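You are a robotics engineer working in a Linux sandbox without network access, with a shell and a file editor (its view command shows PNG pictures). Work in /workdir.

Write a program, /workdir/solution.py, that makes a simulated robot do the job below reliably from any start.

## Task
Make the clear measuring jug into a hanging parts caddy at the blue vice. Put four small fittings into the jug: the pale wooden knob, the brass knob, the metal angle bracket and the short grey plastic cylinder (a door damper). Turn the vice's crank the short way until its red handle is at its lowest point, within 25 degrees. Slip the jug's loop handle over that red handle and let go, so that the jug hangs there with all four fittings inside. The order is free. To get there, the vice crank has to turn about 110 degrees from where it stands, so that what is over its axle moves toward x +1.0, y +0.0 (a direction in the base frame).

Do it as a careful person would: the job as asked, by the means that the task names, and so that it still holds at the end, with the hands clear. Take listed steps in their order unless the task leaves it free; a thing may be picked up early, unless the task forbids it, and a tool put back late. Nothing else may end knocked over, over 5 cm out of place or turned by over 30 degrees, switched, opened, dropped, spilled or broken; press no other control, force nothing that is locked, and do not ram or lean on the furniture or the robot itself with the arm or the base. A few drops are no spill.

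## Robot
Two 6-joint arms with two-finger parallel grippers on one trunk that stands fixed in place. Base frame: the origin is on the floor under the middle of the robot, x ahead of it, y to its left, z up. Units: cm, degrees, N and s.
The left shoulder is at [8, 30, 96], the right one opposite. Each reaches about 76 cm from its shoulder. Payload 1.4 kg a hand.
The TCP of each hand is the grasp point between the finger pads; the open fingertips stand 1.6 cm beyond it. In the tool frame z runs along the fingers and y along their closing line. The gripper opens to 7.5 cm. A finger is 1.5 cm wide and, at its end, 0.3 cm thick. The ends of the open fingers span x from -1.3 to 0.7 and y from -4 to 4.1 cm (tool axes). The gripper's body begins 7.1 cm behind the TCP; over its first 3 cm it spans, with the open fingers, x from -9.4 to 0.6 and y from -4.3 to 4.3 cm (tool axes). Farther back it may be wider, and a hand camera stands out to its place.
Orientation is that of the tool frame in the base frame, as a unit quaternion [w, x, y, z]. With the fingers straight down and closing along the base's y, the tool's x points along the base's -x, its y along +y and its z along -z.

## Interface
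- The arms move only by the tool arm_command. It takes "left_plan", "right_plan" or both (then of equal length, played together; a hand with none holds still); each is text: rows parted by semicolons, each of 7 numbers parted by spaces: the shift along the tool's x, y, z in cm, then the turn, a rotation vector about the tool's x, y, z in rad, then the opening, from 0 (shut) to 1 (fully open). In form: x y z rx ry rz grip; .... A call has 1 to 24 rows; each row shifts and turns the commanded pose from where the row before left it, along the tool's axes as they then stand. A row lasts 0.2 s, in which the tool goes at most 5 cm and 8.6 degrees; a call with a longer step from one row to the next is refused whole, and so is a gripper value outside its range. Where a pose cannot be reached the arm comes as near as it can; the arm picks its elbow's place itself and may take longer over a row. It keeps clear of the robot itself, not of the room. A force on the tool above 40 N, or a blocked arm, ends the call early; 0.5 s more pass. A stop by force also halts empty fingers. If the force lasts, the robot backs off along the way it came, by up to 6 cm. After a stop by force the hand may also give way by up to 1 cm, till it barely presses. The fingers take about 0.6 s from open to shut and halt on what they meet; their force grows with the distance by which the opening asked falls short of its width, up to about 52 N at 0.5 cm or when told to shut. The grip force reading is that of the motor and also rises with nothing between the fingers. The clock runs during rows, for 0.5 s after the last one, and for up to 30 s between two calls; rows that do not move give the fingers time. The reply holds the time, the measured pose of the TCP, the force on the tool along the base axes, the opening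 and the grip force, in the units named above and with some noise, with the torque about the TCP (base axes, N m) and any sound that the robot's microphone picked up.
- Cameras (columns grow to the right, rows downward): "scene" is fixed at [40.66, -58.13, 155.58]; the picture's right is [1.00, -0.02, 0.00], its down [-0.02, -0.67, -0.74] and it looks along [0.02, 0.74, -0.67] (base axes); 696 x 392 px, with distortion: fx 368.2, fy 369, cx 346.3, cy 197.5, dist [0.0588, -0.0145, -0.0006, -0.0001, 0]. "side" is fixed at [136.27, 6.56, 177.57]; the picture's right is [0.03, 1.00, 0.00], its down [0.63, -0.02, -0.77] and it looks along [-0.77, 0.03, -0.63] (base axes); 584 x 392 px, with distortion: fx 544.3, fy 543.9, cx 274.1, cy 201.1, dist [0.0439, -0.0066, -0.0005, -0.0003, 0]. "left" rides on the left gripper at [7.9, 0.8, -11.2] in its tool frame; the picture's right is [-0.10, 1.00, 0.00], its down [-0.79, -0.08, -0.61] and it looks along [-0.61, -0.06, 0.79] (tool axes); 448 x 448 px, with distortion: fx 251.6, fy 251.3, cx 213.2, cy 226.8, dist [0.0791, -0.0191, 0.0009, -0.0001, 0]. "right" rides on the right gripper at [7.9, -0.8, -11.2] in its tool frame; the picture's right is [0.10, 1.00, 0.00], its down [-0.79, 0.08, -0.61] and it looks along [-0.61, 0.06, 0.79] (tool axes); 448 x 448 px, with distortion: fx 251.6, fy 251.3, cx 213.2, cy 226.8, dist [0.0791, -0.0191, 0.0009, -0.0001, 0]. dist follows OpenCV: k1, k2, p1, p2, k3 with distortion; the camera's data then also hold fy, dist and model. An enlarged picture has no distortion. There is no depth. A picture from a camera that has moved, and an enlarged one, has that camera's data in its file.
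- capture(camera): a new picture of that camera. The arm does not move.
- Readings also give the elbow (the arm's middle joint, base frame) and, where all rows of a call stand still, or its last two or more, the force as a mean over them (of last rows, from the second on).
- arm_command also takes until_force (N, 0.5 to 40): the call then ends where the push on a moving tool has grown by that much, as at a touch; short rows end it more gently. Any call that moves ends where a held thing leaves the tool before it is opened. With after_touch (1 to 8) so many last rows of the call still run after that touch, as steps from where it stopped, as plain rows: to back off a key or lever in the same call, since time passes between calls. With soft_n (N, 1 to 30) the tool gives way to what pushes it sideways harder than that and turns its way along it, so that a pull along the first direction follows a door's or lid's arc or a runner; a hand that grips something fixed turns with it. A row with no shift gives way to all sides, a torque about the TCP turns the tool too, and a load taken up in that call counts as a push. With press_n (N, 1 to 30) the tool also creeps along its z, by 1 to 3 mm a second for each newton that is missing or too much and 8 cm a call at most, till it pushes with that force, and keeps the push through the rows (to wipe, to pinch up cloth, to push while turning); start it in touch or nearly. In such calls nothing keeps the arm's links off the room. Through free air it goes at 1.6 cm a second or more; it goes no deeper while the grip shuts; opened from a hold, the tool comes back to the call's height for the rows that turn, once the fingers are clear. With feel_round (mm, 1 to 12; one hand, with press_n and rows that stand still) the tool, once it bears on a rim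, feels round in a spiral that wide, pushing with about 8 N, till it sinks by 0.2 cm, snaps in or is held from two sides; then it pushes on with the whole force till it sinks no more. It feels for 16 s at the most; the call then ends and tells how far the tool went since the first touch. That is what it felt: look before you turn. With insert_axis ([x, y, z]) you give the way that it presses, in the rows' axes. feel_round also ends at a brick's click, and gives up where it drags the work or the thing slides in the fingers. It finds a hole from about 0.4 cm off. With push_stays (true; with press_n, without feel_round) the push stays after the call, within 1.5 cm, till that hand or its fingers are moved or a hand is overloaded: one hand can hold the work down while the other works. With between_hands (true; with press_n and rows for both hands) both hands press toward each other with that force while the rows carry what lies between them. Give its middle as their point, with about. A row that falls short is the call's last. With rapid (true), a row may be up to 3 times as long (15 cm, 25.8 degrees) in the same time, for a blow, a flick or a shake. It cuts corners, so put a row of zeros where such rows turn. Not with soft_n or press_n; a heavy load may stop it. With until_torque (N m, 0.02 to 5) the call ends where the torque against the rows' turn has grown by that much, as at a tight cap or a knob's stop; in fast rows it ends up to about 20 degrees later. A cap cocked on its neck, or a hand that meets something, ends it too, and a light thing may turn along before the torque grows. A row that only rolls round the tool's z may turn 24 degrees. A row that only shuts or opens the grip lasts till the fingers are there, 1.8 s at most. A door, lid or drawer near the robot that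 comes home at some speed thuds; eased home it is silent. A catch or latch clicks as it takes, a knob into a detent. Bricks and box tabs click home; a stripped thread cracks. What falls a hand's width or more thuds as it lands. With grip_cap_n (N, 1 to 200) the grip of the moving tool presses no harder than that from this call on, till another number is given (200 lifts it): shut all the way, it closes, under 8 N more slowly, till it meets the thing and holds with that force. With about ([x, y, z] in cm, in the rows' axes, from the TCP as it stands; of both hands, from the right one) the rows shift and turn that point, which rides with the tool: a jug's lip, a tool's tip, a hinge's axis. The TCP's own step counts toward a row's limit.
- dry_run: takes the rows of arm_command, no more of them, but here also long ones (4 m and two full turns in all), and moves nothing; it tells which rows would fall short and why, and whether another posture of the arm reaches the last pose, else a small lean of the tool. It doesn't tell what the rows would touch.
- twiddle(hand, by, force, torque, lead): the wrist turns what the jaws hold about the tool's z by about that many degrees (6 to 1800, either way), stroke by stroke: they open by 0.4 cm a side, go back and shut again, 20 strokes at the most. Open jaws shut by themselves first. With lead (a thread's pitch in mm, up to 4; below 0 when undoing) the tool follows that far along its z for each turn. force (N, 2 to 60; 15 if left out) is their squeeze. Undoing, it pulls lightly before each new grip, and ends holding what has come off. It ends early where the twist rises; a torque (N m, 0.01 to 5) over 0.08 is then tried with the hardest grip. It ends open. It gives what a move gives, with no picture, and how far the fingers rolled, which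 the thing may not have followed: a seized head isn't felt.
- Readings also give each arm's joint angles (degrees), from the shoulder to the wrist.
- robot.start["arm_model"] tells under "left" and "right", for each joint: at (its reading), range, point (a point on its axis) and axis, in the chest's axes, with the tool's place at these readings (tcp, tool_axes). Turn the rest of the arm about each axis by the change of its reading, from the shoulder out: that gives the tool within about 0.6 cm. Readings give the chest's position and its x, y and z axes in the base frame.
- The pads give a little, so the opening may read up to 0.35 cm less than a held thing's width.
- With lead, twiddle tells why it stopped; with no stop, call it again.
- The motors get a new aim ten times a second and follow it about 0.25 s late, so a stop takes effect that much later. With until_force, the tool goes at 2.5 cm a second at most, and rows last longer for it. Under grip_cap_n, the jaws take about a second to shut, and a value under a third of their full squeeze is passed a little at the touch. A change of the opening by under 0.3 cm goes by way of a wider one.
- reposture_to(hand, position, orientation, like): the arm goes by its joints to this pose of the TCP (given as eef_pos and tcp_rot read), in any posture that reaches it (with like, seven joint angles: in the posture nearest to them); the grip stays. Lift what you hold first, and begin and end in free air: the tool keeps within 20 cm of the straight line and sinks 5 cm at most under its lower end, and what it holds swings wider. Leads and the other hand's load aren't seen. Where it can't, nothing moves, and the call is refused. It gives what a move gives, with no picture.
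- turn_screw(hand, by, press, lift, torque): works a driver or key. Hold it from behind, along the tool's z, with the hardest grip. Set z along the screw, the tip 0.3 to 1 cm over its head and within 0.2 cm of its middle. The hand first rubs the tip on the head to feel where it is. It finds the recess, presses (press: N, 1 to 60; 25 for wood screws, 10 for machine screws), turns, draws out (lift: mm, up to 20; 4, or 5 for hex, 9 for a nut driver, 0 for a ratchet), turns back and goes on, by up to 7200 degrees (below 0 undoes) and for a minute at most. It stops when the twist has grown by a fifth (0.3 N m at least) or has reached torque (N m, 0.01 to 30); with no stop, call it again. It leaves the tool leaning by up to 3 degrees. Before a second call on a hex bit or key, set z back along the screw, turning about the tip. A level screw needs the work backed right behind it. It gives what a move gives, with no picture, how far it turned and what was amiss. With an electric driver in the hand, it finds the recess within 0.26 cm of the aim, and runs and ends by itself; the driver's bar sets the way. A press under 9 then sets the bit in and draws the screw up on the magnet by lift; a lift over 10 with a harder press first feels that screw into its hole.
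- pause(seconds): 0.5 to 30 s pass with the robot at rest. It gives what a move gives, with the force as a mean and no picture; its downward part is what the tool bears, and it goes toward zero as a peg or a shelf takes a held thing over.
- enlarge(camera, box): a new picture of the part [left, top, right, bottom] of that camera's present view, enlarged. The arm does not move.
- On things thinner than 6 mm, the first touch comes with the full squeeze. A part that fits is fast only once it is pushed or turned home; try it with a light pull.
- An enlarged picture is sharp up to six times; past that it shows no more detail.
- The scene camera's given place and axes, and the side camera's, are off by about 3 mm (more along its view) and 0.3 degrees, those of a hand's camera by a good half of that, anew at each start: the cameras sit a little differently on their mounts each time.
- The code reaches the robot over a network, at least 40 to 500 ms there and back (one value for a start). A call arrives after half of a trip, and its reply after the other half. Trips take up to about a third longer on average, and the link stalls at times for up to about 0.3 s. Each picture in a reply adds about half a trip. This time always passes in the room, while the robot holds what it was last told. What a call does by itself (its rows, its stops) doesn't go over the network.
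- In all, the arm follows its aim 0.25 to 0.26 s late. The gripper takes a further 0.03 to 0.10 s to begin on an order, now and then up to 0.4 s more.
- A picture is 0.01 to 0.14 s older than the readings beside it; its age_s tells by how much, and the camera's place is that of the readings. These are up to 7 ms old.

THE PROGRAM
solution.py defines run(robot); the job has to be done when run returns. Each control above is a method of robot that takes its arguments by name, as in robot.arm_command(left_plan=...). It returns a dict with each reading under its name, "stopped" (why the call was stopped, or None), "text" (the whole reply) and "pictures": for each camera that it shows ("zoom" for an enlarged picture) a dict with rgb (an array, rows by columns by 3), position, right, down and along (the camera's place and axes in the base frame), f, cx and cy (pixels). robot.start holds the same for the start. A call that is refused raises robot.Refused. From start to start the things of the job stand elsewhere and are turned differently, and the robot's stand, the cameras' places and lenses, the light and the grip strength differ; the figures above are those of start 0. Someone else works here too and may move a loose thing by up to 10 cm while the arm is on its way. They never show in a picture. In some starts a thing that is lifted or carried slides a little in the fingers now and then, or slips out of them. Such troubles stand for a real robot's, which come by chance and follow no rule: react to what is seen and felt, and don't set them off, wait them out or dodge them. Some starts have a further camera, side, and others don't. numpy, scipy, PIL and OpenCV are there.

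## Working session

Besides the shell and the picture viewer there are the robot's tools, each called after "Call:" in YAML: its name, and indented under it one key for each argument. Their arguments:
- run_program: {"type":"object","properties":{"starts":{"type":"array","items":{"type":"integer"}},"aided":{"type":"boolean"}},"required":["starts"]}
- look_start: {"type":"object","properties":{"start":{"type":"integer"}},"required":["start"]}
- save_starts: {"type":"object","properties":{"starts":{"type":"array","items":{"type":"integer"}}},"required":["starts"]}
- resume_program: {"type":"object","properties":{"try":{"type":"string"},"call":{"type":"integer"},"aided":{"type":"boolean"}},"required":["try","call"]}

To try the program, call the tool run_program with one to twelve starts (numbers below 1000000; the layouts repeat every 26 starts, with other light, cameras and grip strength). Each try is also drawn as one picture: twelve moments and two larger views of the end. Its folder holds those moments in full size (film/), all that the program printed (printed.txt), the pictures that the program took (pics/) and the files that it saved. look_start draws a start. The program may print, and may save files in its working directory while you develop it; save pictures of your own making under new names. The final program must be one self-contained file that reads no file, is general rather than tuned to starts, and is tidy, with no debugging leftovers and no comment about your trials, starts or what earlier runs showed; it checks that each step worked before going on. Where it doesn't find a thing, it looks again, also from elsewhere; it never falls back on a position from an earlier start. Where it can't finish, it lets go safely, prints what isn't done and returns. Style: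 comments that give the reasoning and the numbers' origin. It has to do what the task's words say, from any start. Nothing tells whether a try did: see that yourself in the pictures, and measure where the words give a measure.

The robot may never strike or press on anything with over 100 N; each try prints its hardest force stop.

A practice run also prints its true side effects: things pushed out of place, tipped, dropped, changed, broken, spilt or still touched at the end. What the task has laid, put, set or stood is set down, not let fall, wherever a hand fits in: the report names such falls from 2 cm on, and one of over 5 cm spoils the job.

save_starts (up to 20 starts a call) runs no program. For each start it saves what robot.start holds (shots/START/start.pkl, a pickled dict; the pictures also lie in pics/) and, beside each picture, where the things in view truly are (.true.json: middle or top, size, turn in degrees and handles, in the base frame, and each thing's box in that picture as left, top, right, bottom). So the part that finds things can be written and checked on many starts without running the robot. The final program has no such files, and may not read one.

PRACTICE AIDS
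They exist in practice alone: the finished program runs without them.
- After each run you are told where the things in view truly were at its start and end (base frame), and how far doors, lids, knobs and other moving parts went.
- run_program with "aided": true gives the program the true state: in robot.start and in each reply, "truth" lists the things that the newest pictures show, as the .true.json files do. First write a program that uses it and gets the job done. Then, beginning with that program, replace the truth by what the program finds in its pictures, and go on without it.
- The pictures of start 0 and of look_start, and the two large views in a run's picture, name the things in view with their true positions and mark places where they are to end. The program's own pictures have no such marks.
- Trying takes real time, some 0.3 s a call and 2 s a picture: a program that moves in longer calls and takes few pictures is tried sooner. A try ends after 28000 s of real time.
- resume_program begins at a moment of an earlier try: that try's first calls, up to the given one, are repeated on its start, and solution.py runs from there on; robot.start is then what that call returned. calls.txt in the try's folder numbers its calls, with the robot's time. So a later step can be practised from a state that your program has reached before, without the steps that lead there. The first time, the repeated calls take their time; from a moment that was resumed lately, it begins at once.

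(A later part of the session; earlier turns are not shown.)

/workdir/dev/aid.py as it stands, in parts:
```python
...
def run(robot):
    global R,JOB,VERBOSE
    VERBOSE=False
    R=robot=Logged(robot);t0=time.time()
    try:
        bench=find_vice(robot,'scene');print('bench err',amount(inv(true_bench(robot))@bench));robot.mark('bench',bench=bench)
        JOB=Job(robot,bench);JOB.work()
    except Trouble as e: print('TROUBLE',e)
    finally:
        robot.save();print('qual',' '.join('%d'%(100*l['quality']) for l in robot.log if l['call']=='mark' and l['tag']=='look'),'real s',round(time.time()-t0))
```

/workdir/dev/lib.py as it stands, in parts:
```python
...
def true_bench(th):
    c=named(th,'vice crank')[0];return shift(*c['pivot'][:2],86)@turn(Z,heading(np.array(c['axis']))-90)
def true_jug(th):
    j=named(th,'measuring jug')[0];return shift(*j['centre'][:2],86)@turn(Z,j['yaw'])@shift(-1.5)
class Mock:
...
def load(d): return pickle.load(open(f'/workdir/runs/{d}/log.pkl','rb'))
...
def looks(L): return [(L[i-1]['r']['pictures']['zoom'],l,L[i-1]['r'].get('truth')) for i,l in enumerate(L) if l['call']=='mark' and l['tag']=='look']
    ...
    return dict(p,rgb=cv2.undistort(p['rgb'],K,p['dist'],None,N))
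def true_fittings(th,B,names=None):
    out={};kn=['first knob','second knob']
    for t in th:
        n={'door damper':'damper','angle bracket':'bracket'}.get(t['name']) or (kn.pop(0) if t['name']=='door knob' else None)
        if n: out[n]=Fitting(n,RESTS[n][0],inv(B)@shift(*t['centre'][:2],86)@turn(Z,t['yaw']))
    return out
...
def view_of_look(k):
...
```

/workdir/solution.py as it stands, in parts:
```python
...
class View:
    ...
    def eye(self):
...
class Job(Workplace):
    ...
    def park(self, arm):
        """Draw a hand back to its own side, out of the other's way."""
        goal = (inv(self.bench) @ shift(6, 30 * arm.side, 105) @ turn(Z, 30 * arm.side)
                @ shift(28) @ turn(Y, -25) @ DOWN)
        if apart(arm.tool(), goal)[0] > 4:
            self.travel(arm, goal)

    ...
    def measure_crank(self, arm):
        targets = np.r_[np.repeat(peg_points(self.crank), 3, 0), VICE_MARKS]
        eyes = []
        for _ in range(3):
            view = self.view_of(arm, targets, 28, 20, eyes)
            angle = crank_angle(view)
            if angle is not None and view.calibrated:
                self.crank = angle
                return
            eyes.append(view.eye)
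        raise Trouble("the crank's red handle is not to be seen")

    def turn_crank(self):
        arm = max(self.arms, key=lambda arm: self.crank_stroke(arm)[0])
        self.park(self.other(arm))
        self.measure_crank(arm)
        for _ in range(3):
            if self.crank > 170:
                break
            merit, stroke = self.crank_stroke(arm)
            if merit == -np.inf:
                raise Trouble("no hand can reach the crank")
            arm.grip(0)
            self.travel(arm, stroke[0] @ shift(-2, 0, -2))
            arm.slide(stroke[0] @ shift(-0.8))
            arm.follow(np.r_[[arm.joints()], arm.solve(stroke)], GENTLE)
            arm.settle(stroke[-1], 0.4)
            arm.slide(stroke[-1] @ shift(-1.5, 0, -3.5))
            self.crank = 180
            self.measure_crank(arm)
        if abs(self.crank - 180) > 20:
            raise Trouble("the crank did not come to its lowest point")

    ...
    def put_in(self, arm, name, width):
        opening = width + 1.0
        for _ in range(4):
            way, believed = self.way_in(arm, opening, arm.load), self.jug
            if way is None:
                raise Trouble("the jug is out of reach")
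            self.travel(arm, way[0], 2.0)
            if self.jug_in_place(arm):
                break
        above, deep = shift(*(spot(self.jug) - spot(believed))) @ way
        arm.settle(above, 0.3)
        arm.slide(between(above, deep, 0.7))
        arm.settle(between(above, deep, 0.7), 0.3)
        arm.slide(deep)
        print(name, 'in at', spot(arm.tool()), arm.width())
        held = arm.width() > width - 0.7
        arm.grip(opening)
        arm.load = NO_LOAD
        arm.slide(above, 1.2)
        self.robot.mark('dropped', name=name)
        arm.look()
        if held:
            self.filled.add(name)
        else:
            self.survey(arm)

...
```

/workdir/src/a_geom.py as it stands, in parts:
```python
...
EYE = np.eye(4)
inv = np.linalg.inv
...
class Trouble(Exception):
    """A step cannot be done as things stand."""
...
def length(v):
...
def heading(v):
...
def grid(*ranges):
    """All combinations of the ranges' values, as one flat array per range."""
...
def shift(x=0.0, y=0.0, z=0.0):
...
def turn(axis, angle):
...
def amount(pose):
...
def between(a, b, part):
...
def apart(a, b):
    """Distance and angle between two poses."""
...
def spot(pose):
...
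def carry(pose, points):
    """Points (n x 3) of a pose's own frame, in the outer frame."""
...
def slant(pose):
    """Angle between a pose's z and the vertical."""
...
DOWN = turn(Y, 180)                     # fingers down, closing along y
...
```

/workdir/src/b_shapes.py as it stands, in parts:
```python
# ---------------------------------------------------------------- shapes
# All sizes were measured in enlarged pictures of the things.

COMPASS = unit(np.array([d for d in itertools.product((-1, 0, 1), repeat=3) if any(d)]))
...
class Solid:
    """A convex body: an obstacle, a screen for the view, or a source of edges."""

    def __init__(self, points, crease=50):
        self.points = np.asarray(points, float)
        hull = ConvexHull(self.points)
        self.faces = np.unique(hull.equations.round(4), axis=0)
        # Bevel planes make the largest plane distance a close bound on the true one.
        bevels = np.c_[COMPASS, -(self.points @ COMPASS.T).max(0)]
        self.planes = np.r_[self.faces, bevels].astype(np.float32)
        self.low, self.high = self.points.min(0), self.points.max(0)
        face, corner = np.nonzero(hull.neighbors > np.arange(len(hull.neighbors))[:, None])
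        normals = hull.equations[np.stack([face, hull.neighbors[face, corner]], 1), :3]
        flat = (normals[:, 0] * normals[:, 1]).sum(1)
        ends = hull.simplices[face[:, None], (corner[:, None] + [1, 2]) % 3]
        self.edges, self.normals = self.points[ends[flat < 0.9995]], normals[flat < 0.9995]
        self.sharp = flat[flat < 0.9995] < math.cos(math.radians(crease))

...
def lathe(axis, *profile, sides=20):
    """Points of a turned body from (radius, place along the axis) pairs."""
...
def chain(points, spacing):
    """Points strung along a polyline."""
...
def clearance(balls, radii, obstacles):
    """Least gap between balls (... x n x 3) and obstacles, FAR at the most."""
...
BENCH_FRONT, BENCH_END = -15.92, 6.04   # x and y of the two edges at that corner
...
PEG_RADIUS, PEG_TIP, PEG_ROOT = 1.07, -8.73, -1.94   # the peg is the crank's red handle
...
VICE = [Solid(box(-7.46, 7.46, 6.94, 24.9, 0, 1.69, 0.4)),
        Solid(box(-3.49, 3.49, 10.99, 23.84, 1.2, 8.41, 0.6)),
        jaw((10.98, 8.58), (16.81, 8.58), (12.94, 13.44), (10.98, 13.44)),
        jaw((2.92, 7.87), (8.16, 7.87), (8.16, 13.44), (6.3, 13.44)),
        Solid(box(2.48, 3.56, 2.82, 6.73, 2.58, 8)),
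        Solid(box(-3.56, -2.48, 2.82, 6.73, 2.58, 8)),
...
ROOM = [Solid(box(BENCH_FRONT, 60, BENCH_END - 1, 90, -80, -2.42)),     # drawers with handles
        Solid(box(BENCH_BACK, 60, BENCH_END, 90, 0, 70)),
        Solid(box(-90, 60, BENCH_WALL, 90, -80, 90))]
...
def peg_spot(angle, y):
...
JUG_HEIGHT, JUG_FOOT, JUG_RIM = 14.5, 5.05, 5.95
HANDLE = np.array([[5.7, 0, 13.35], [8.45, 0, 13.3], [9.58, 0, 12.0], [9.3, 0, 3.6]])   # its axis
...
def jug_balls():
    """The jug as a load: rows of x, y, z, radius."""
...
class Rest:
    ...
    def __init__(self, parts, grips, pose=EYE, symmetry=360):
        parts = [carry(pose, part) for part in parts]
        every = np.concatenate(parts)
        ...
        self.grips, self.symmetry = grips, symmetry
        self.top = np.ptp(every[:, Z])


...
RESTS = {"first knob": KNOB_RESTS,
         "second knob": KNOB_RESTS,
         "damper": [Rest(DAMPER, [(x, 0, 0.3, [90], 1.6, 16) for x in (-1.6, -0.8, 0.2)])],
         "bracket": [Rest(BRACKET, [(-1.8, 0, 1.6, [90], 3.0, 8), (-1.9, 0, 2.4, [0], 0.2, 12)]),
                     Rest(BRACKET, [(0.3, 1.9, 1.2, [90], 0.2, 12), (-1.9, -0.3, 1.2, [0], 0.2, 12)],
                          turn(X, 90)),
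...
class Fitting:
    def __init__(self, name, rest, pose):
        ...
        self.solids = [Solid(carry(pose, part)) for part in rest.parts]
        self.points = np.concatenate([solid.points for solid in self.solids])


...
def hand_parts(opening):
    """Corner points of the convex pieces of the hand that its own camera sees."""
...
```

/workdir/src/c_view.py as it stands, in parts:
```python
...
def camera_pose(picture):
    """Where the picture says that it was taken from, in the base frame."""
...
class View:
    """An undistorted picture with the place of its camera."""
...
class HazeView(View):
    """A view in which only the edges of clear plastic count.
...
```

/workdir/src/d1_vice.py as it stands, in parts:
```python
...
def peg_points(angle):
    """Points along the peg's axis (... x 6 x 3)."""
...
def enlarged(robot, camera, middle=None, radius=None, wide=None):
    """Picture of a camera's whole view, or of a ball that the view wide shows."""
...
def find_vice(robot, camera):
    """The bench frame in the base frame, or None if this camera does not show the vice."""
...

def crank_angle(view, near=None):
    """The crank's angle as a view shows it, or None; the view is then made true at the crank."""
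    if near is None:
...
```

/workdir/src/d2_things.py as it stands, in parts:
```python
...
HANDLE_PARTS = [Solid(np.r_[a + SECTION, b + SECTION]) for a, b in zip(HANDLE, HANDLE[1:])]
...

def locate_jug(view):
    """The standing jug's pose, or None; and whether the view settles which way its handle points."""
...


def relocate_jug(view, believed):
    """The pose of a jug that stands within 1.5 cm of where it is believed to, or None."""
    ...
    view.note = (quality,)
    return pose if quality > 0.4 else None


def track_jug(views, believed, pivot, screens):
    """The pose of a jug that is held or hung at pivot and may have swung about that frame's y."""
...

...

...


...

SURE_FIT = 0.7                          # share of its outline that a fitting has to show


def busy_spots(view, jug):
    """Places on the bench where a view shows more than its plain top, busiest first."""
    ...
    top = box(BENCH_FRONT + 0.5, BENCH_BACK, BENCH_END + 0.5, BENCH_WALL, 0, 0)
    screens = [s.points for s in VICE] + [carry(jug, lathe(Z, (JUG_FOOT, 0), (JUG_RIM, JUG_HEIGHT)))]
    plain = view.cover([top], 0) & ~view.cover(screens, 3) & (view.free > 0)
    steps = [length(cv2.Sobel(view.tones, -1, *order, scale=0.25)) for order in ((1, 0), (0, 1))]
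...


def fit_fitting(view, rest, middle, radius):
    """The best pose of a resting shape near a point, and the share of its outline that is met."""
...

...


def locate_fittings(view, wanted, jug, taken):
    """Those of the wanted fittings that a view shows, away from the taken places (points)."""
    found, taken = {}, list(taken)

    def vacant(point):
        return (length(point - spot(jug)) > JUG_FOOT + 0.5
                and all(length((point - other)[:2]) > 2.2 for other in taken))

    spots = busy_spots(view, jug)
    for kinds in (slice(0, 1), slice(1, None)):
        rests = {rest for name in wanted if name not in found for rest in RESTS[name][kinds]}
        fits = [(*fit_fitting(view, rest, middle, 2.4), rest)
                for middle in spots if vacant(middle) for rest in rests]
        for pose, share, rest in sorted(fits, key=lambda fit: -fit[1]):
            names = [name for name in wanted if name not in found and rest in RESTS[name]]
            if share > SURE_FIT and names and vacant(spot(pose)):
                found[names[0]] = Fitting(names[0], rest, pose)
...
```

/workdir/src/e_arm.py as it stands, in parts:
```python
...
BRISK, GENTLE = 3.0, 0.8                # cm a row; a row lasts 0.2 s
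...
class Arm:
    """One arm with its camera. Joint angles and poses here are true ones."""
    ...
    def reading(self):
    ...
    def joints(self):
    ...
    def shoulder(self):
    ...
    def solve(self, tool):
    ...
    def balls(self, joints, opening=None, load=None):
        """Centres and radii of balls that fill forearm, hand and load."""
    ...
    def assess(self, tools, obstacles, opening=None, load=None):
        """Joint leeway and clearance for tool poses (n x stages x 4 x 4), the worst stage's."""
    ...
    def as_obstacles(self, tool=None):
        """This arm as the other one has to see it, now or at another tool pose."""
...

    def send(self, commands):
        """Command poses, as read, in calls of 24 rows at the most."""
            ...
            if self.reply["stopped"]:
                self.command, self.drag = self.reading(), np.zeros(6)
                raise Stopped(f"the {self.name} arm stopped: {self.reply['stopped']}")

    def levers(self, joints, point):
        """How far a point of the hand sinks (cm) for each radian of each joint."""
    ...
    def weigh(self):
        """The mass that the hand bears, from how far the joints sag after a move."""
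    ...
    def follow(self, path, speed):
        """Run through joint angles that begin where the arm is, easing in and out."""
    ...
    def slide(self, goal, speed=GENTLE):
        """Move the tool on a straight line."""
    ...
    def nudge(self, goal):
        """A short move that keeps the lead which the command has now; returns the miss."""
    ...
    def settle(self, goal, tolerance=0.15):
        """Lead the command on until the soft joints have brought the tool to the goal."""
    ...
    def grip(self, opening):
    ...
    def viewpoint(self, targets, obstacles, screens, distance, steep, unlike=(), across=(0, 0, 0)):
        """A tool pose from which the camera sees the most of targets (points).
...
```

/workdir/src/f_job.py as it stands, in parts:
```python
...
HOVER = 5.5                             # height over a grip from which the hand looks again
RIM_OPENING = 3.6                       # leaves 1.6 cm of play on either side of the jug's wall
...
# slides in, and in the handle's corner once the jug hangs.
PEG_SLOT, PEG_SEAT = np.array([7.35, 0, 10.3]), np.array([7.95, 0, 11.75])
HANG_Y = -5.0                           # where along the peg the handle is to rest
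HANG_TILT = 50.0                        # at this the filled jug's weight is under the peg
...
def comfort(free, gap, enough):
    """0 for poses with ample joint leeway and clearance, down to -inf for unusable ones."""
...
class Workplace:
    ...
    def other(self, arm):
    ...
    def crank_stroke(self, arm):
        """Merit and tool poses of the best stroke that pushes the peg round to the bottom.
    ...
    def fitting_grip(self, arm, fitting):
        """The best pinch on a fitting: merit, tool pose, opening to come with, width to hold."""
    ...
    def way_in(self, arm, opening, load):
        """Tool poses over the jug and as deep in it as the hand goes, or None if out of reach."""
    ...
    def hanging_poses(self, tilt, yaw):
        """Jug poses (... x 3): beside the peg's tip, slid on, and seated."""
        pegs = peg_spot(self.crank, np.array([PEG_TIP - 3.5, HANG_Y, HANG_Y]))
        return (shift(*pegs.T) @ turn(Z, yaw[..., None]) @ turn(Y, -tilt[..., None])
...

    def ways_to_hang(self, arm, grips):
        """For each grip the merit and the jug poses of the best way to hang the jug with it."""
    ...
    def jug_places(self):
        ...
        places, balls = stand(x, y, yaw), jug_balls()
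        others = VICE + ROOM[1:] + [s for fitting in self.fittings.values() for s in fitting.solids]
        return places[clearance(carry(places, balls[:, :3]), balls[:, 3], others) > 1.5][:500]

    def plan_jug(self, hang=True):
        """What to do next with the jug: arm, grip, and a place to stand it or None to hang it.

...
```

View /workdir/v/a.png

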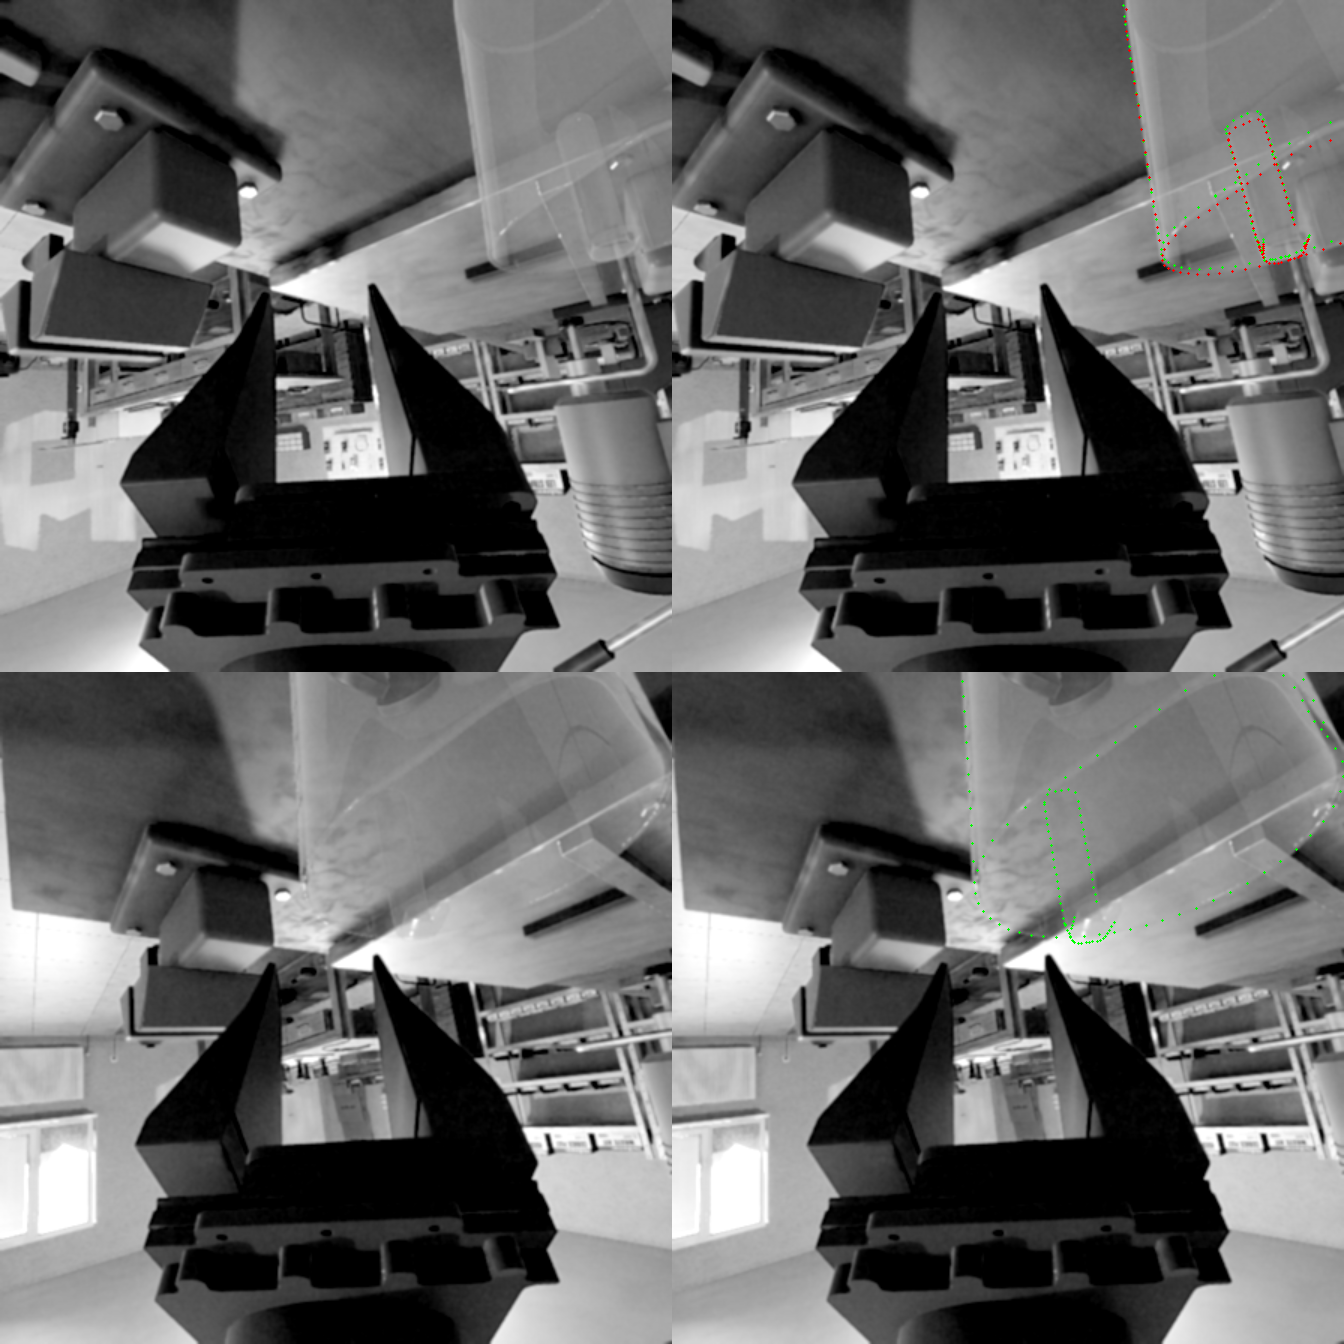

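```bash
cd /workdir; cat > src/g_steps.py <<'E'
# ---------------------------------------------------------------- the job

JUG_MASS, FITTING_MASS = 0.13, 0.023    # kg, as the joints' sag shows them; a fitting's mean
VICE_MARKS = np.concatenate([s.points[s.points[:, Z] > s.high[Z] - 0.1][:4] for s in VICE[:4]])


def patch(x0, x1, y0, y1, heights=(1.0,)):
    """Points to look at, with some of the vice, since that calibrates a view."""
    return np.r_[np.stack(grid(np.linspace(x0, x1, 4), np.linspace(y0, y1, 5), heights), 1), VICE_MARKS[::3]]


# The free parts of the bench: before, beside and behind the vice.
FITTING_ZONES = [patch(-15, -9, 8, 32), patch(-15, 6, 25, 40), patch(-15, 12, 38, 56), patch(6, 15, 10, 38)]
JUG_ZONES = [patch(-12, 8, y, y + 24, (0, JUG_HEIGHT)) for y in (29, 40, 22)]


class Job(Workplace):
    def __init__(self, robot, bench):
        super().__init__(robot, bench)
        # The hand nearer to the free part of the bench does the filling.
        self.filler = min(self.arms, key=lambda arm: length(arm.shoulder() - [0, 40, 0]))
        self.turned = self.hung = False
        self.filled = set()
        self.doubts = []                # places where a close look failed to show a thing
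        self.decoys = []                # places where nothing was to be seen or felt
        self.taken_from = None          # pose in which what a hand holds stood on the bench
        self.grasp = None               # the tool's pose in the frame of that thing

    # ------------------------------------------------------------ getting about

    def travel(self, arm, goal, speed=BRISK):
        """Go to a pose, over rather than past the standing jug, since someone may shift that."""
        ends = spot(np.array([arm.tool(), goal]))

        def high(tools):
            tcp = spot(tools)
            floor = (ends[:, Z] - 1.5 + cdist(tcp[:, :2], ends[:, :2])).min(1)
            near = length(tcp[:, :2] - spot(self.jug)[:2]) < 18
            return ~near | (tcp[:, Z] > floor.clip(None, JUG_HEIGHT + 3))

        standing = self.jug is not None and slant(self.jug) < 5
        arm.travel(goal, self.obstacles(arm), speed, high if standing else None)

    def park(self, arm):
        """Draw a hand back to its own side, out of the other's way."""
        goal = (inv(self.bench) @ shift(6, 30 * arm.side, 105) @ turn(Z, 30 * arm.side)
                @ shift(28) @ turn(Y, -25) @ DOWN)
        if apart(arm.tool(), goal)[0] > 4:
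            self.travel(arm, goal)

    def view_of(self, arm, targets, distance, steep, unlike=()):
        self.travel(arm, arm.viewpoint(targets, self.obstacles(arm), VICE, distance, steep, unlike))
        return arm.look()

    def doubted_before(self, pose):
        """Note a failed close look. A thing found there twice from afar is trusted all the same."""
        before = any(length(spot(pose) - place) < 0.9 for place in self.doubts)
        self.doubts.append(spot(pose))
        return before

    # ------------------------------------------------------------ the crank

    def measure_crank(self, arm):
        targets = np.r_[np.repeat(peg_points(self.crank), 3, 0), VICE_MARKS]
        eyes = []
        for _ in range(4):
            view = self.view_of(arm, targets, 28, (20, 60), eyes)
            angle = crank_angle(view) if view.calibrated else None
            if angle is not None:
                self.crank = angle
                return
            eyes.append(view.eye)
        raise Trouble("the crank's red handle is not to be seen")

    def turn_crank(self):
        arm = max(self.arms, key=lambda arm: self.crank_stroke(arm)[0])
        self.park(self.other(arm))
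        self.measure_crank(arm)
        for _ in range(3):
            if self.crank > 170:
                break
            merit, stroke = self.crank_stroke(arm)
            if merit == -np.inf:
                break
            arm.grip(0)
            self.travel(arm, stroke[0] @ shift(-2, 0, -2))
            arm.slide(stroke[0] @ shift(-0.8))
            arm.follow(np.r_[[arm.joints()], arm.solve(stroke)], GENTLE)
            arm.settle(stroke[-1], 0.4)
            arm.slide(stroke[-1] @ shift(-1.5, 0, -3.5))
            self.crank = 180
            self.measure_crank(arm)
        self.turned = abs(self.crank - 180) < 20
        if not self.turned:
            raise Trouble("the crank did not come to its lowest point")

    # ------------------------------------------------------------ finding things

    def find_jug(self, arm):
        """Look from above until it is clear where the jug stands and where its handle points."""
        self.jug, pose, eyes = None, None, []
        for zone in JUG_ZONES * 3:
            if pose is None:
                view = self.view_of(arm, zone, 40, (50, 89), eyes)
            else:
                x, y, _ = spot(pose)
                zone = patch(x - 8, x + 8, y - 8, y + 8, (3, JUG_HEIGHT))
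                view = self.view_of(arm, zone, 33, (55, 89), eyes)
            pose, sure = locate_jug(view)
            if sure and arm.calibrated:
                self.jug = pose
                return
            eyes = eyes[-2:] + [view.eye]
        raise Trouble("the jug is not to be seen standing on the bench")

    def jug_in_place(self, arm):
        """From just over the jug, check that it has not been moved; if it has, find it anew."""
        seen = relocate_jug(arm.look(), self.jug)
        if seen is not None and apart(self.jug, seen)[0] < 1.0:
            self.jug = seen
        elif not self.doubted_before(self.jug):
            self.find_jug(arm)
            return False
        return True

    def find_fittings(self, zones, wanted):
        """Look over zones until the wanted fittings are found; later looks take weaker fits."""
        eyes = []
        for zone in zones:
            missing = [name for name in wanted if name not in self.fittings]
            if missing:
                view = self.view_of(self.filler, zone, 29, (45, 89), eyes[-3:])
                taken = self.decoys + [spot(fitting.pose) for fitting in self.fittings.values()]
                least = 0.79 if len(eyes) < 4 else 0.7
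                self.fittings.update(locate_fittings(view, missing, self.jug, taken, least))
                eyes.append(view.eye)

    # ------------------------------------------------------------ taking and leaving

    def take(self, arm, pose, grasp, balls, mass=0.0):
        """Come down on a thing that stands at pose, shut the fingers and lift it a little."""
        tool = pose @ grasp
        for height in (2.5, 0):
            arm.slide(shift(z=height) @ tool)
            arm.settle(shift(z=height) @ tool)
        arm.grip(0)
        self.taken_from = pose
        self.hold(arm, grasp, balls, mass)
        arm.slide(shift(z=2.5) @ tool, 1.0)

    def hold(self, arm, grasp, balls, mass):
        self.grasp = grasp
        arm.hold(np.c_[carry(inv(grasp), balls[:, :3]), balls[:, 3]], mass)

    def bring(self, arm, pose, obstacles):
        """Carry what a hand holds to pose, tipping it hardly more than it is at either end."""
        most = max(slant(pose), slant(arm.tool() @ inv(self.grasp))) + 10
        arm.travel(pose @ self.grasp, obstacles, 2.0, lambda tools: slant(tools @ inv(self.grasp)) < most)

    def set_down(self, arm, pose):
        """Stand what a hand holds on the bench and let go."""
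        tool = pose @ self.grasp
        self.bring(arm, shift(z=2.5) @ pose, self.obstacles(arm, jug=not arm.mass))
        arm.settle(shift(z=2.5) @ tool, 0.3)
        arm.slide(shift(z=0.5) @ tool)
        arm.mass = 0
        arm.slide(shift(z=-0.3) @ tool, 0.4)
        self.let_go(arm, shift(z=HOVER) @ tool)

    def let_go(self, arm, away):
        width = arm.width()
        arm.grip(width + 0.7)
        arm.hold()
        arm.grip(max(width + 1.3, RIM_OPENING))
        arm.slide(away)

    def free_hands(self):
        """After a trouble, put back whatever a hand still holds."""
        for arm in self.arms:
            if len(arm.load):
                self.set_down(arm, self.taken_from)

    # ------------------------------------------------------------ filling

    def fetch(self, arm, name, tool, opening, width):
        """Pick a fitting up, after a close look at whether it still lies there."""
        believed = self.fittings[name]
        arm.opening = opening
        self.travel(arm, shift(z=HOVER) @ tool)
        pose, share = fit_fitting(arm.look(), believed.rest, spot(believed.pose), 1.2)
        del self.fittings[name]
        if share < 0.68:
            if not self.doubted_before(believed.pose):
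                raise Trouble(f"the {name} is not where it was")
            pose = believed.pose
        if believed.rest.symmetry == 1:
            pose = shift(*spot(pose)) @ shift(*-spot(believed.pose)) @ believed.pose
        if apart(believed.pose, pose)[0] > 0.9 or apart(believed.pose, pose)[1] > 12:
            self.fittings[name] = Fitting(name, believed.rest, pose)
            return False
        self.take(arm, pose, inv(believed.pose) @ tool, believed.rest.balls)
        if arm.width() < width - 0.7:
            arm.hold()
            if share < 0.68:
                self.decoys.append(spot(pose))
            raise Trouble(f"the fingers missed the {name}")
        arm.slide(shift(z=HOVER) @ pose @ self.grasp, 1.2)
        return True

    def put_in(self, arm, name, width):
        """Lower the fitting in the hand as deep into the jug as the hand goes, and let go."""
        opening = width + 1.0
        for _ in range(5):
            way, believed = self.way_in(arm, opening, arm.load), self.jug
            if way is None:
                raise Trouble("the jug is out of reach")
            self.travel(arm, way[0], 2.0)
            if self.jug_in_place(arm):
                break
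        else:
            raise Trouble("the jug does not stay in place")
        above, deep = shift(*(spot(self.jug) - spot(believed))) @ way
        arm.settle(above, 0.3)
        try:
            arm.slide(between(above, deep, 0.6))
            arm.settle(between(above, deep, 0.6), 0.3)
            arm.slide(deep)
            arm.grip(opening)
            arm.hold()
        finally:
            # Over the jug's mouth, one that slips out lands inside as well.
            if not len(arm.load):
                self.filled.add(name)
            arm.slide(above, 1.2)

    def fill(self):
        arm = self.filler
        self.park(self.other(arm))
        if self.jug is None:
            self.find_jug(arm)
        self.find_fittings(FITTING_ZONES[:2] + FITTING_ZONES * 2, [n for n in RESTS if n not in self.filled])
        for _ in range(12):
            if not self.fittings:
                break
            grips = {name: self.fitting_grip(arm, fitting) for name, fitting in self.fittings.items()}
            name = max(grips, key=lambda name: grips[name][0])
            merit, tool, opening, width = grips[name]
            if merit == -np.inf and length(spot(self.fittings[name].pose) - spot(self.jug)) > 20:
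                self.fittings.clear()
                raise Trouble("no grip fits the " + " or the ".join(grips))
            if merit == -np.inf or self.way_in(arm, 2.5, np.array([[0, 0, 2.2, 1.7]])) is None:
                self.move_jug(hang=False)
                self.park(self.other(arm))
            elif self.fetch(arm, name, tool, opening, width):
                self.put_in(arm, name, width)
        # What is still on the bench is not in the jug, whatever the fingers felt.
        self.find_fittings(FITTING_ZONES[1::-1], list(RESTS))
        self.filled -= set(self.fittings)
        if self.fittings:
            raise Trouble("the " + " and the ".join(self.fittings) + " stayed on the bench")

    # ------------------------------------------------------------ the jug

    def move_jug(self, hang=True):
        """Take the jug and hang it, or stand it where that or the filling will be easier."""
        if self.jug is None:
            self.find_jug(self.filler)
        arm, grasp, place = self.plan_jug(hang)
        self.park(self.other(arm))
        if not arm.calibrated:
            self.find_jug(arm)
        arm.opening = RIM_OPENING
        hover = shift(z=HOVER) @ self.jug @ grasp
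        # From over its middle the camera has the whole rim in view.
        middle = shift(*(spot(self.jug) - spot(hover))[:2], 2) @ hover
        free, gap = arm.assess(middle[None, None], self.obstacles(arm))
        self.travel(arm, middle if comfort(free, gap, 1.5)[0] > -np.inf else hover)
        if not self.jug_in_place(arm):
            return
        arm.slide(shift(z=HOVER) @ self.jug @ grasp, 1.5)
        try:
            self.take(arm, self.jug, grasp, jug_balls(), JUG_MASS + FITTING_MASS * len(self.filled))
            if arm.width() < 0.1:
                arm.hold()
                raise Trouble("the fingers missed the jug's wall")
            if place is None:
                self.hang(arm)
            else:
                self.set_down(arm, place)
        finally:
            if not self.hung and not len(arm.load):
                self.jug = None

    def post_watcher(self, arm, poses):
        """Bring the free hand to where it sees the handle's slot and the peg side by side."""
        watcher, tools = self.other(arm), np.r_[poses, poses[-1:] @ shift(z=HOVER)] @ self.grasp
        obstacles = self.obstacles(watcher) + [s for tool in tools[2:] for s in arm.as_obstacles(tool)]
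        targets = np.r_[carry(poses[0], jug_balls()[::2, :3]), carry(poses[1], chain(HANDLE, 1)),
                        peg_points(self.crank), VICE_MARKS]
        screens = VICE + arm.as_screens(tools[0]) + arm.as_screens(tools[1])
        goal = watcher.viewpoint(targets, obstacles, screens, 28, (0, 80), self.posts, poses[0, :3, X])
        watcher.travel(goal, obstacles)
        self.posts = self.posts[-1:] + [spot(goal @ watcher.mount)]

    def watch(self, arm, believed, pivot):
        """The pose of the jug at the crank, as the free hand and the fixed cameras see it, or None."""
        views = [self.other(arm).look()]
        for name in ("scene", "side"):
            if name in self.robot.start["pictures"]:
                picture = self.robot.start["pictures"][name]
                camera = inv(self.bench) @ camera_pose(picture)
                picture = enlarged(self.robot, name, peg_spot(self.crank, PEG_TIP) - [0, 0, 3], 15,
                                   View(picture, camera))
                views.append(View(picture, camera))
        # Only a view that shows the crank too tells where the jug is in relation to it.
        angles = [crank_angle(view, self.crank) for view in views]
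        views = [view for view, angle in zip(views, angles) if angle is not None]
        if not views:
            return None
        self.crank = np.median([angle for angle in angles if angle is not None])
        return track_jug(views, believed, pivot, VICE + arm.as_screens(arm.tool()))

    def check_grasp(self, arm, poses):
        """See how the jug sits in the fingers, from another side if need be; returns its pose."""
        for _ in range(3):
            seen = self.watch(arm, arm.tool() @ inv(self.grasp), arm.tool())
            if seen is not None:
                self.hold(arm, inv(seen) @ arm.tool(), jug_balls(), arm.mass)
                return seen
            self.post_watcher(arm, poses)
        raise Trouble("the jug in the hand is not to be seen")

    def hanging_way(self, arm):
        merit, poses = self.ways_to_hang(arm, self.grasp[None])
        if merit[0] == -np.inf:
            raise Trouble("the jug cannot be hung as it sits in the fingers")
        return poses[0]

    def slip_on(self, arm, poses):
        """Slide the handle onto the peg in short steps; returns whether it is seen to be on."""
        entry, on, _ = poses
        arm.settle(entry @ self.grasp, 0.3)
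        for part in np.arange(1, 7) / 6:
            goal = between(entry, on, part) @ self.grasp
            if arm.nudge(goal) > 0.3:
                # Falling a whole step short means that the handle is up against the peg's tip.
                if part > 0.4 and goal[Y, 3] - arm.tool()[Y, 3] > 1.0:
                    return False
                arm.nudge(goal)
        peg = spot(inv(self.check_grasp(arm, poses)) @ shift(*peg_spot(self.crank, HANG_Y)))
        return (np.abs(peg - PEG_SLOT) < [1.4, 2.0, 2.5]).all()

    def lower_onto_peg(self, arm, poses):
        """Bring the peg into the handle's corner; returns whether the peg bears the jug."""
        now = arm.tool() @ inv(self.grasp)
        seat = shift(*(peg_spot(self.crank, HANG_Y) - spot(now @ shift(*PEG_SEAT)))) @ now
        arm.nudge(seat @ self.grasp)
        mass, arm.mass = arm.mass, 0.0
        for depth in (0.5, 1.1):
            arm.slide(shift(z=-depth) @ seat @ self.grasp, 0.3)
            if arm.weigh() < mass / 2:
                return True
        arm.mass = mass
        arm.slide(poses[1] @ self.grasp, 0.5)
        return False

    def hang(self, arm):
        poses = self.hanging_way(arm)
        self.bring(arm, poses[0], self.obstacles(arm, jug=False))
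        self.post_watcher(arm, poses)
        for _ in range(5):
            seen = self.check_grasp(arm, poses)
            poses = self.hanging_way(arm)
            distance, angle = apart(seen @ shift(*PEG_SLOT), poses[0] @ shift(*PEG_SLOT))
            if distance > 1.5 or angle > 6:
                self.bring(arm, poses[0], self.obstacles(arm, jug=False))
            elif self.slip_on(arm, poses) and self.lower_onto_peg(arm, poses):
                break
            else:
                arm.slide(poses[0] @ self.grasp, 0.6)
        else:
            raise Trouble("the jug's handle does not go onto the peg")
        self.jug = arm.tool() @ inv(self.grasp)
        self.let_go(arm, self.jug @ shift(z=HOVER) @ self.grasp)
        self.robot.pause(seconds=2)
        pivot = shift(*peg_spot(self.crank, HANG_Y))
        self.jug = self.watch(arm, pivot @ turn(Y, -HANG_TILT) @ shift(*-PEG_SEAT), pivot)
        if self.jug is None:
            raise Trouble("the jug is not to be seen on the crank")
        self.hung = True

    def hang_jug(self):
        for _ in range(8):
            self.move_jug()
            if self.hung:
                return
        raise Trouble("the jug never came to stand where it can be hung from")

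    # ------------------------------------------------------------ all together

    def attempt(self, step, tries):
        """Do a step, beginning it anew from what is then seen whenever something goes wrong."""
        for _ in range(tries):
            try:
                self.free_hands()
                return step()
            except Trouble as trouble:
                print("Trouble:", trouble)

    def withdraw(self):
        for arm in self.arms:
            self.park(arm)

    def work(self):
        self.attempt(self.turn_crank, 3)
        self.attempt(self.fill, 10)
        if self.turned:
            self.attempt(self.hang_jug, 4)
        self.attempt(self.withdraw, 2)

    def left_undone(self):
        undone = [f"the {name} was not put into the jug" for name in RESTS if name not in self.filled]
        if not self.turned or abs(self.crank - 180) > 25:
            undone.append("the crank's handle is not at its lowest point")
        if not self.hung:
            undone.append("the jug does not hang on the crank")
        return undone


def run(robot):
    bench = find_bench(robot)
    if bench is None:
        print("Not done: the vice is not to be seen, so nothing was touched.")
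        return
    job = Job(robot, bench)
    job.work()
    undone = job.left_undone()
    print("Not done: " + "; ".join(undone) + "." if undone else "Done.")
E
python3 - <<'E'
exec(open('/workdir/dev/ed.py').read())
sub('src/g_steps.py','''        self.grasp = None               # the tool's pose in the frame of that thing
''','''        self.grasp = None               # the tool's pose in the frame of that thing
        self.posts = []                 # where the hanging was last watched from
''')
sub('src/d2_things.py','''SURE_FIT = 0.7                          # share of its outline that a fitting has to show


''','')
sub('src/d2_things.py','''jug, taken):
    """Those of the wanted fittings that a view shows, away from the taken places (points)."""''','''jug, taken, least):
    """The wanted fittings of whose outline a view shows least, away from the taken places."""''')
sub('src/d2_things.py','''        return (length(point - spot(jug)) > JUG_FOOT + 0.5
                and all(length((point - other)[:2]) > 2.2 for other in taken))
''','''        return (length(point - spot(jug)) > JUG_FOOT + 0.5
                and all(length((point - other)[:2]) > 2.2 for other in taken))

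    def possible(rest, pose):
        points = carry(pose, rest.balls[:, :3])
        on_bench = pose[X, 3] > BENCH_FRONT and pose[Y, 3] > BENCH_END
        return on_bench and vacant(spot(pose)) and min(s.distance(points).min() for s in VICE) > -0.6
''')
sub('src/d2_things.py','share > SURE_FIT and names and vacant(spot(pose))','share > least and names and possible(rest, pose)')
sub('src/d2_things.py','''    screens = [s.points for s in VICE] + [carry(jug, lathe(Z, (JUG_FOOT, 0), (JUG_RIM, JUG_HEIGHT)))]
''','''    screens = [s.points for s in VICE] + [carry(jug, s.points) for s in HANDLE_PARTS]
    screens.append(carry(jug, lathe(Z, (JUG_FOOT, 0), (JUG_RIM, JUG_HEIGHT))))
''')
sub('src/d2_things.py','return pose if quality > 0.4 else None','return pose if quality > 0.45 else None')
sub('src/b_shapes.py','''        self.top = np.ptp(every[:, Z])
''','''        corners = np.concatenate(self.parts)
        corners = corners[np.unique((corners @ COMPASS.T).argmax(0))]
        self.balls = np.c_[corners, np.zeros(len(corners))]     # as a load
''')
sub('src/b_shapes.py','''        self.points = np.concatenate([solid.points for solid in self.solids])
''','')
sub('src/e_arm.py','''    def send(self''','''    def as_screens(self, tool):
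        """What of this arm can hide things from a camera, with the tool at a pose."""
        hand = [Solid(carry(tool, part)) for part in hand_parts(self.width())]
        return hand + self.as_obstacles(tool)[:2]

    def send(self''')
sub('src/e_arm.py','''                self.command, self.drag = self.reading(), np.zeros(6)
''','''                self.command, self.drag = self.reading(), np.zeros(6)
                if self.width() < 0.1:
                    self.hold()
''')
sub('src/d1_vice.py','''def crank_angle''','''def find_bench(robot):
    """The bench frame, from the first camera that shows the vice; None if none does."""
    for camera in ("scene", "side"):
        if camera in robot.start["pictures"]:
            bench = find_vice(robot, camera)
            if bench is not None:
                return bench
    return None


def crank_angle''')
sub('src/f_job.py','np.array([7.35, 0, 10.3])','np.array([7.25, 0, 10.3])')
sub('src/f_job.py','PEG_TIP - 3.5','PEG_TIP - 4.3')
sub('src/f_job.py','''        others = VICE + ROOM[1:] + [s for fitting in self.fittings.values() for s in fitting.solids]
        return places[clearance(carry(places, balls[:, :3]), balls[:, 3], others) > 1.5][:500]''','''        free = clearance(carry(places, balls[:, :3]), balls[:, 3], VICE + ROOM[1:]) > 1.5
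        for fitting in self.fittings.values():
            # The hand still has to get at it.
            free &= length(spot(places) - spot(fitting.pose)) > 17
        return places[free][:500]''')
E
cat > src/z_log.py <<'E'
import pickle,time,traceback
np.set_printoptions(precision=2,suppress=True,linewidth=170)
class Logged:
    def __init__(s,robot):
        s._r=robot;s.start=robot.start;s.Refused=robot.Refused;s.log=[];s.truth={};s.t=0;s.note(robot.start)
        s.log.append(dict(call='start',kw={},r=robot.start))
    def note(s,r):
        seen={};s.t=r.get('t',s.t)
        for t in r.get('truth') or []: seen.setdefault(t['name'],[]).append(t)
        s.truth.update(seen)
    def __getattr__(s,name):
        def call(**kw):
            r=getattr(s._r,name)(**kw);s.log.append(dict(call=name,kw=kw,r=r));s.note(r)
            if r.get('stopped'): say('STOP',r['stopped'])
            return r
        return call
    def mark(s,tag,**kw): s.log.append(dict(call='mark',tag=tag,t=s.t,**kw))
    def save(s): pickle.dump(s.log,open('log.pkl','wb'))
LINES=[]
def say(*a):
    LINES.append('%3.0f '%R.t+' '.join('%.2f'%x if isinstance(x,(float,np.floating)) else str(x) for x in a))
def tbench():
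    c=R.truth['vice crank'][0];return shift(*c['pivot'][:2],86)@turn(Z,heading(np.array(c['axis']))-90)
def tjug():
    j=R.truth['measuring jug'][0];c=np.array(j['centre']);h=np.array(j['handles'][0])-c
    rot=turn(Z,heading(h))@turn(Y,-(math.degrees(math.asin(h[2]/length(h)))-5.3)) if j['tilt']>2 else turn(Z,j['yaw'])
    return inv(tbench())@shift(*c)@rot@shift(-1.5,0,-7.25)
def jerr(P,at=EYE):
    return '' if P is None or not R.truth else 'err '+str(amount(inv(tjug()@at)@P@at).round(1))
def pack(v): return dict(camera=v.camera.copy(),free=np.packbits(v.free),i=v.index,calibrated=v.calibrated)
def wrapf(owner,name,after):
    f=getattr(owner,name) if owner else globals()[name]
    def g(*a,**k):
        before=[pack(x) for x in a if isinstance(x,View)] or [pack(x) for x in (a[0] if isinstance(a[0],list) else [])]
        r=f(*a,**k);after(r,before,*a,**k);return r
    setattr(owner,name,g) if owner else globals().update({name:g})
_vi=View.__init__
def vi(s,p,c):
    _vi(s,p,c);s.index=max(i for i,l in enumerate(R.log) if l['call'] in('enlarge','start'))
View.__init__=vi
_hi=HazeView.__init__
def hi(s,v): _hi(s,v);globals().update(LAST=s)
HazeView.__init__=hi
_look=Arm.look
def look(self):
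    self.quality=-1;before=self.tool();v=_look(self)
    R.mark('look',arm=self.name,camera=v.camera,errors=self.errors.copy(),quality=self.quality,width=self.width(),tool=self.tool())
    say(' look',self.name[0],'q',self.quality,v.calibrated,'moved',*apart(before,self.tool()),'eye',v.eye.round());return v
Arm.look=look
def tj(): return tjug() if R.truth else None
wrapf(None,'locate_jug',lambda r,b,v:(R.mark('locate_jug',views=b,result=r,true=tj()),say('locate_jug',np.array(LAST.note),r[1],'' if r[0] is None else (spot(r[0])[:2].round(1),round(heading(r[0][:3,0]))),jerr(r[0]))))
wrapf(None,'relocate_jug',lambda r,b,v,P:(R.mark('relocate_jug',views=b,result=r,believed=P,true=tj()),say('relocate_jug',LAST.note[0],None if r is None else np.array(apart(r,P)),jerr(r))))
wrapf(None,'track_jug',lambda r,b,v,P,pv,sc:(R.mark('track_jug',views=b,result=r,believed=P,pivot=pv,screens=[s.points for s in sc],true=tj(),crank=JOB.crank),say('track_jug',len(v),track_jug.note[0],None if r is None else amount(inv(P@shift(*PEG_SLOT))@r@shift(*PEG_SLOT)).round(1),jerr(r,shift(*PEG_SLOT)))))
wrapf(None,'crank_angle',lambda r,b,v,near=None:(R.mark('crank_angle',views=b,result=r,near=near),say('crank',r,'q',v.quality,(v.eye-spot(b[0]['camera'])).round(2),R.truth['vice crank'][0]['now'] if R.truth else '')))
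wrapf(None,'locate_fittings',lambda r,b,v,w,J,t,l:(R.mark('locate_fittings',views=b,wanted=w,jug=J,taken=t,result={n:f.pose for n,f in r.items()}),say('fittings',*[f'{n[:3]}{RESTS[n].index(f.rest)} {f.share:.2f} {spot(f.pose)[:2].round(1)}' for n,f in r.items()])))
wrapf(None,'fit_fitting',lambda r,b,v,rest,m,rad:rad<2 and (R.mark('fit_fitting',views=b,middle=m,result=r,rest=[(n,rs.index(rest)) for n,rs in RESTS.items() if rest in rs][0]),say('close fit',r[1],(spot(r[0])-m)[:2])))
wrapf(Job,'take',lambda r,b,s,arm,*a:say('took',arm.name,arm.width(),'mass',arm.weigh()))
wrapf(Job,'put_in',lambda r,b,s,arm,n,w:say('PUT IN',n))
wrapf(Job,'set_down',lambda r,b,s,arm,p:say('set down',spot(p)))
wrapf(Job,'slip_on',lambda r,b,s,arm,p:say('slip_on',r,'tilt',slant(p[0]),arm.width()))
wrapf(Job,'lower_onto_peg',lambda r,b,s,arm,p:say('lowered',r,arm.weigh()))
wrapf(Job,'bring',lambda r,b,s,arm,p,o:say('brought',arm.width(),'mass',arm.weigh(),amount(inv(p)@arm.tool()@inv(s.grasp))))
wrapf(Job,'plan_jug',lambda r,b,s,h=True:say('plan',r[0].name,round(heading(spot(r[1]))),round(180-slant(r[1])),None if r[2] is None else spot(r[2])))
wrapf(Arm,'nudge',lambda r,b,s,g:s.mass and g[1,3]<5 and say('  nudge',(spot(s.tool())-spot(g))))
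wrapf(Job,'__init__',lambda r,b,s,robot,bench:(globals().update(JOB=s),R.mark('bench',bench=bench),R.truth and say('bench err',amount(inv(tbench())@bench))))
_run=run;_print=print
def print(*a): say(*a);_print('%.0f'%R.t,*a)
def run(robot):
    global R
    R=Logged(robot);t0=time.time()
    try: _run(R)
    except Exception: LINES.append(traceback.format_exc());_print(LINES[-1][-600:])
    finally:
        R.save();open('trace.txt','w').write('\n'.join(LINES)+'\nreal s %d\n'%(time.time()-t0))
E
./mk.sh; cat >> dev/lib.py <<'E'
def unpack(L,b):
    l=L[b['i']];p=l['r']['pictures']['zoom'];v=View(p,b['camera'].copy());v.pic=p;v.calibrated=b['calibrated']
    v.free=np.unpackbits(b['free'])[:v.free.size].reshape(v.free.shape);return v
def marks(L,tag): return [l for l in L if l['call']=='mark' and l['tag']==tag]
E
cat > /tmp/a.py <<'E'
exec(open('/workdir/dev/lib.py').read())
L=load('009_start0');i=[k for k,l in enumerate(L) if l['call']=='mark' and l['tag']=='held_jug'][0];m=L[i];T=m['true']
K=looks(L[:i]);V=[view_of_look(k) for k in K[-3:-1]]
for k,c in zip((i-2,i-1),m['cams'][2:]):
    p=L[k]['r']['pictures']['zoom'];v=View(p,c);v.pic=p;V.append(v)
tool=K[-1][1]['tool'];sc=VICE+[Solid(carry(tool,p)) for p in hand_parts(.5)]
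for v in V: e=v.eye.copy();print(crank_angle(v,180),v.quality,v.eye-e)
S=shift(*PEG_SLOT)
for sub in ([0],[1],[2],[3],[0,2],[1,2,3]):
  for sw in (0,12):
    t=time.time();P=track_jug([V[k] for k in sub],tool@turn(Y,sw)@inv(tool)@m['guess'],tool,sc);print(sub,sw,track_jug.note,None if P is None else amount(inv(T@S)@P@S),time.time()-t)
for s in (0,6):
    for k in looks(load(f'009_start{s}'))[:2]: v=view_of_look(k);e=v.eye.copy();print(crank_angle(v),v.quality,v.eye-e)
E
python3 /tmp/a.py
```

```text
179.07627872206749 0.8789475560188293 [ 0.02  0.06 -0.01]
179.37204777995976 0.7882835865020752 [0.05 0.07 0.  ]
179.16705608584084 0.866971492767334 [-0.   -0.07 -0.04]
179.16877053731093 0.8358388543128967 [-0.11  0.03  0.09]
[0] 0 (0.5238776803016663,) [-0.1  -0.52  0.04  0.64  0.06 -0.21] 0.17856502532958984
[0] 12 (0.5265791416168213,) [-0.11 -0.51  0.01  0.57  0.07 -0.22] 0.14702105522155762
[1] 0 (0.6827316284179688,) [-0.12 -0.69  0.34 -0.19  0.17 -0.45] 0.14705705642700195
[1] 12 (0.6797330379486084,) [-0.11 -0.68  0.34 -0.24  0.21 -0.46] 0.14281105995178223
[2] 0 (0.6055828332901001,) [ 0.16 -0.32  0.14  0.52  0.57  0.53] 0.20179367065429688
[2] 12 (0.594947874546051,) [ 0.13 -0.3   0.1   0.48  0.52  0.56] 0.17987537384033203
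[3] 0 (0.29503199458122253,) None 0.17886757850646973
[3] 12 (0.29461827874183655,) None 0.1654813289642334
[0, 2] 0 (0.5729684233665466,) [ 0.06 -0.25  0.06  0.67  0.45  0.8 ] 0.314176082611084
[0, 2] 12 (0.5636470913887024,) [ 0.06 -0.25  0.05  0.66  0.45  0.8 ] 0.3252120018005371
[1, 2, 3] 0 (0.4586629271507263,) [ 0.08 -0.28  0.06  0.66  0.74  0.51] 0.4944899082183838
[1, 2, 3] 12 (0.4660208523273468,) [ 0.08 -0.28  0.05  0.62  0.73  0.5 ] 0.48627805709838867
69.86799534395186 0.8761265277862549 [-0.   -0.05 -0.04]
178.74037093010364 0.8227973580360413 [ 0.15  0.09 -0.06]
70.77840603424792 0.9218205809593201 [-0.07 -0.02 -0.08]
183.0979246649124 0.8641451597213745 [-0.03  0.06 -0.05]
```

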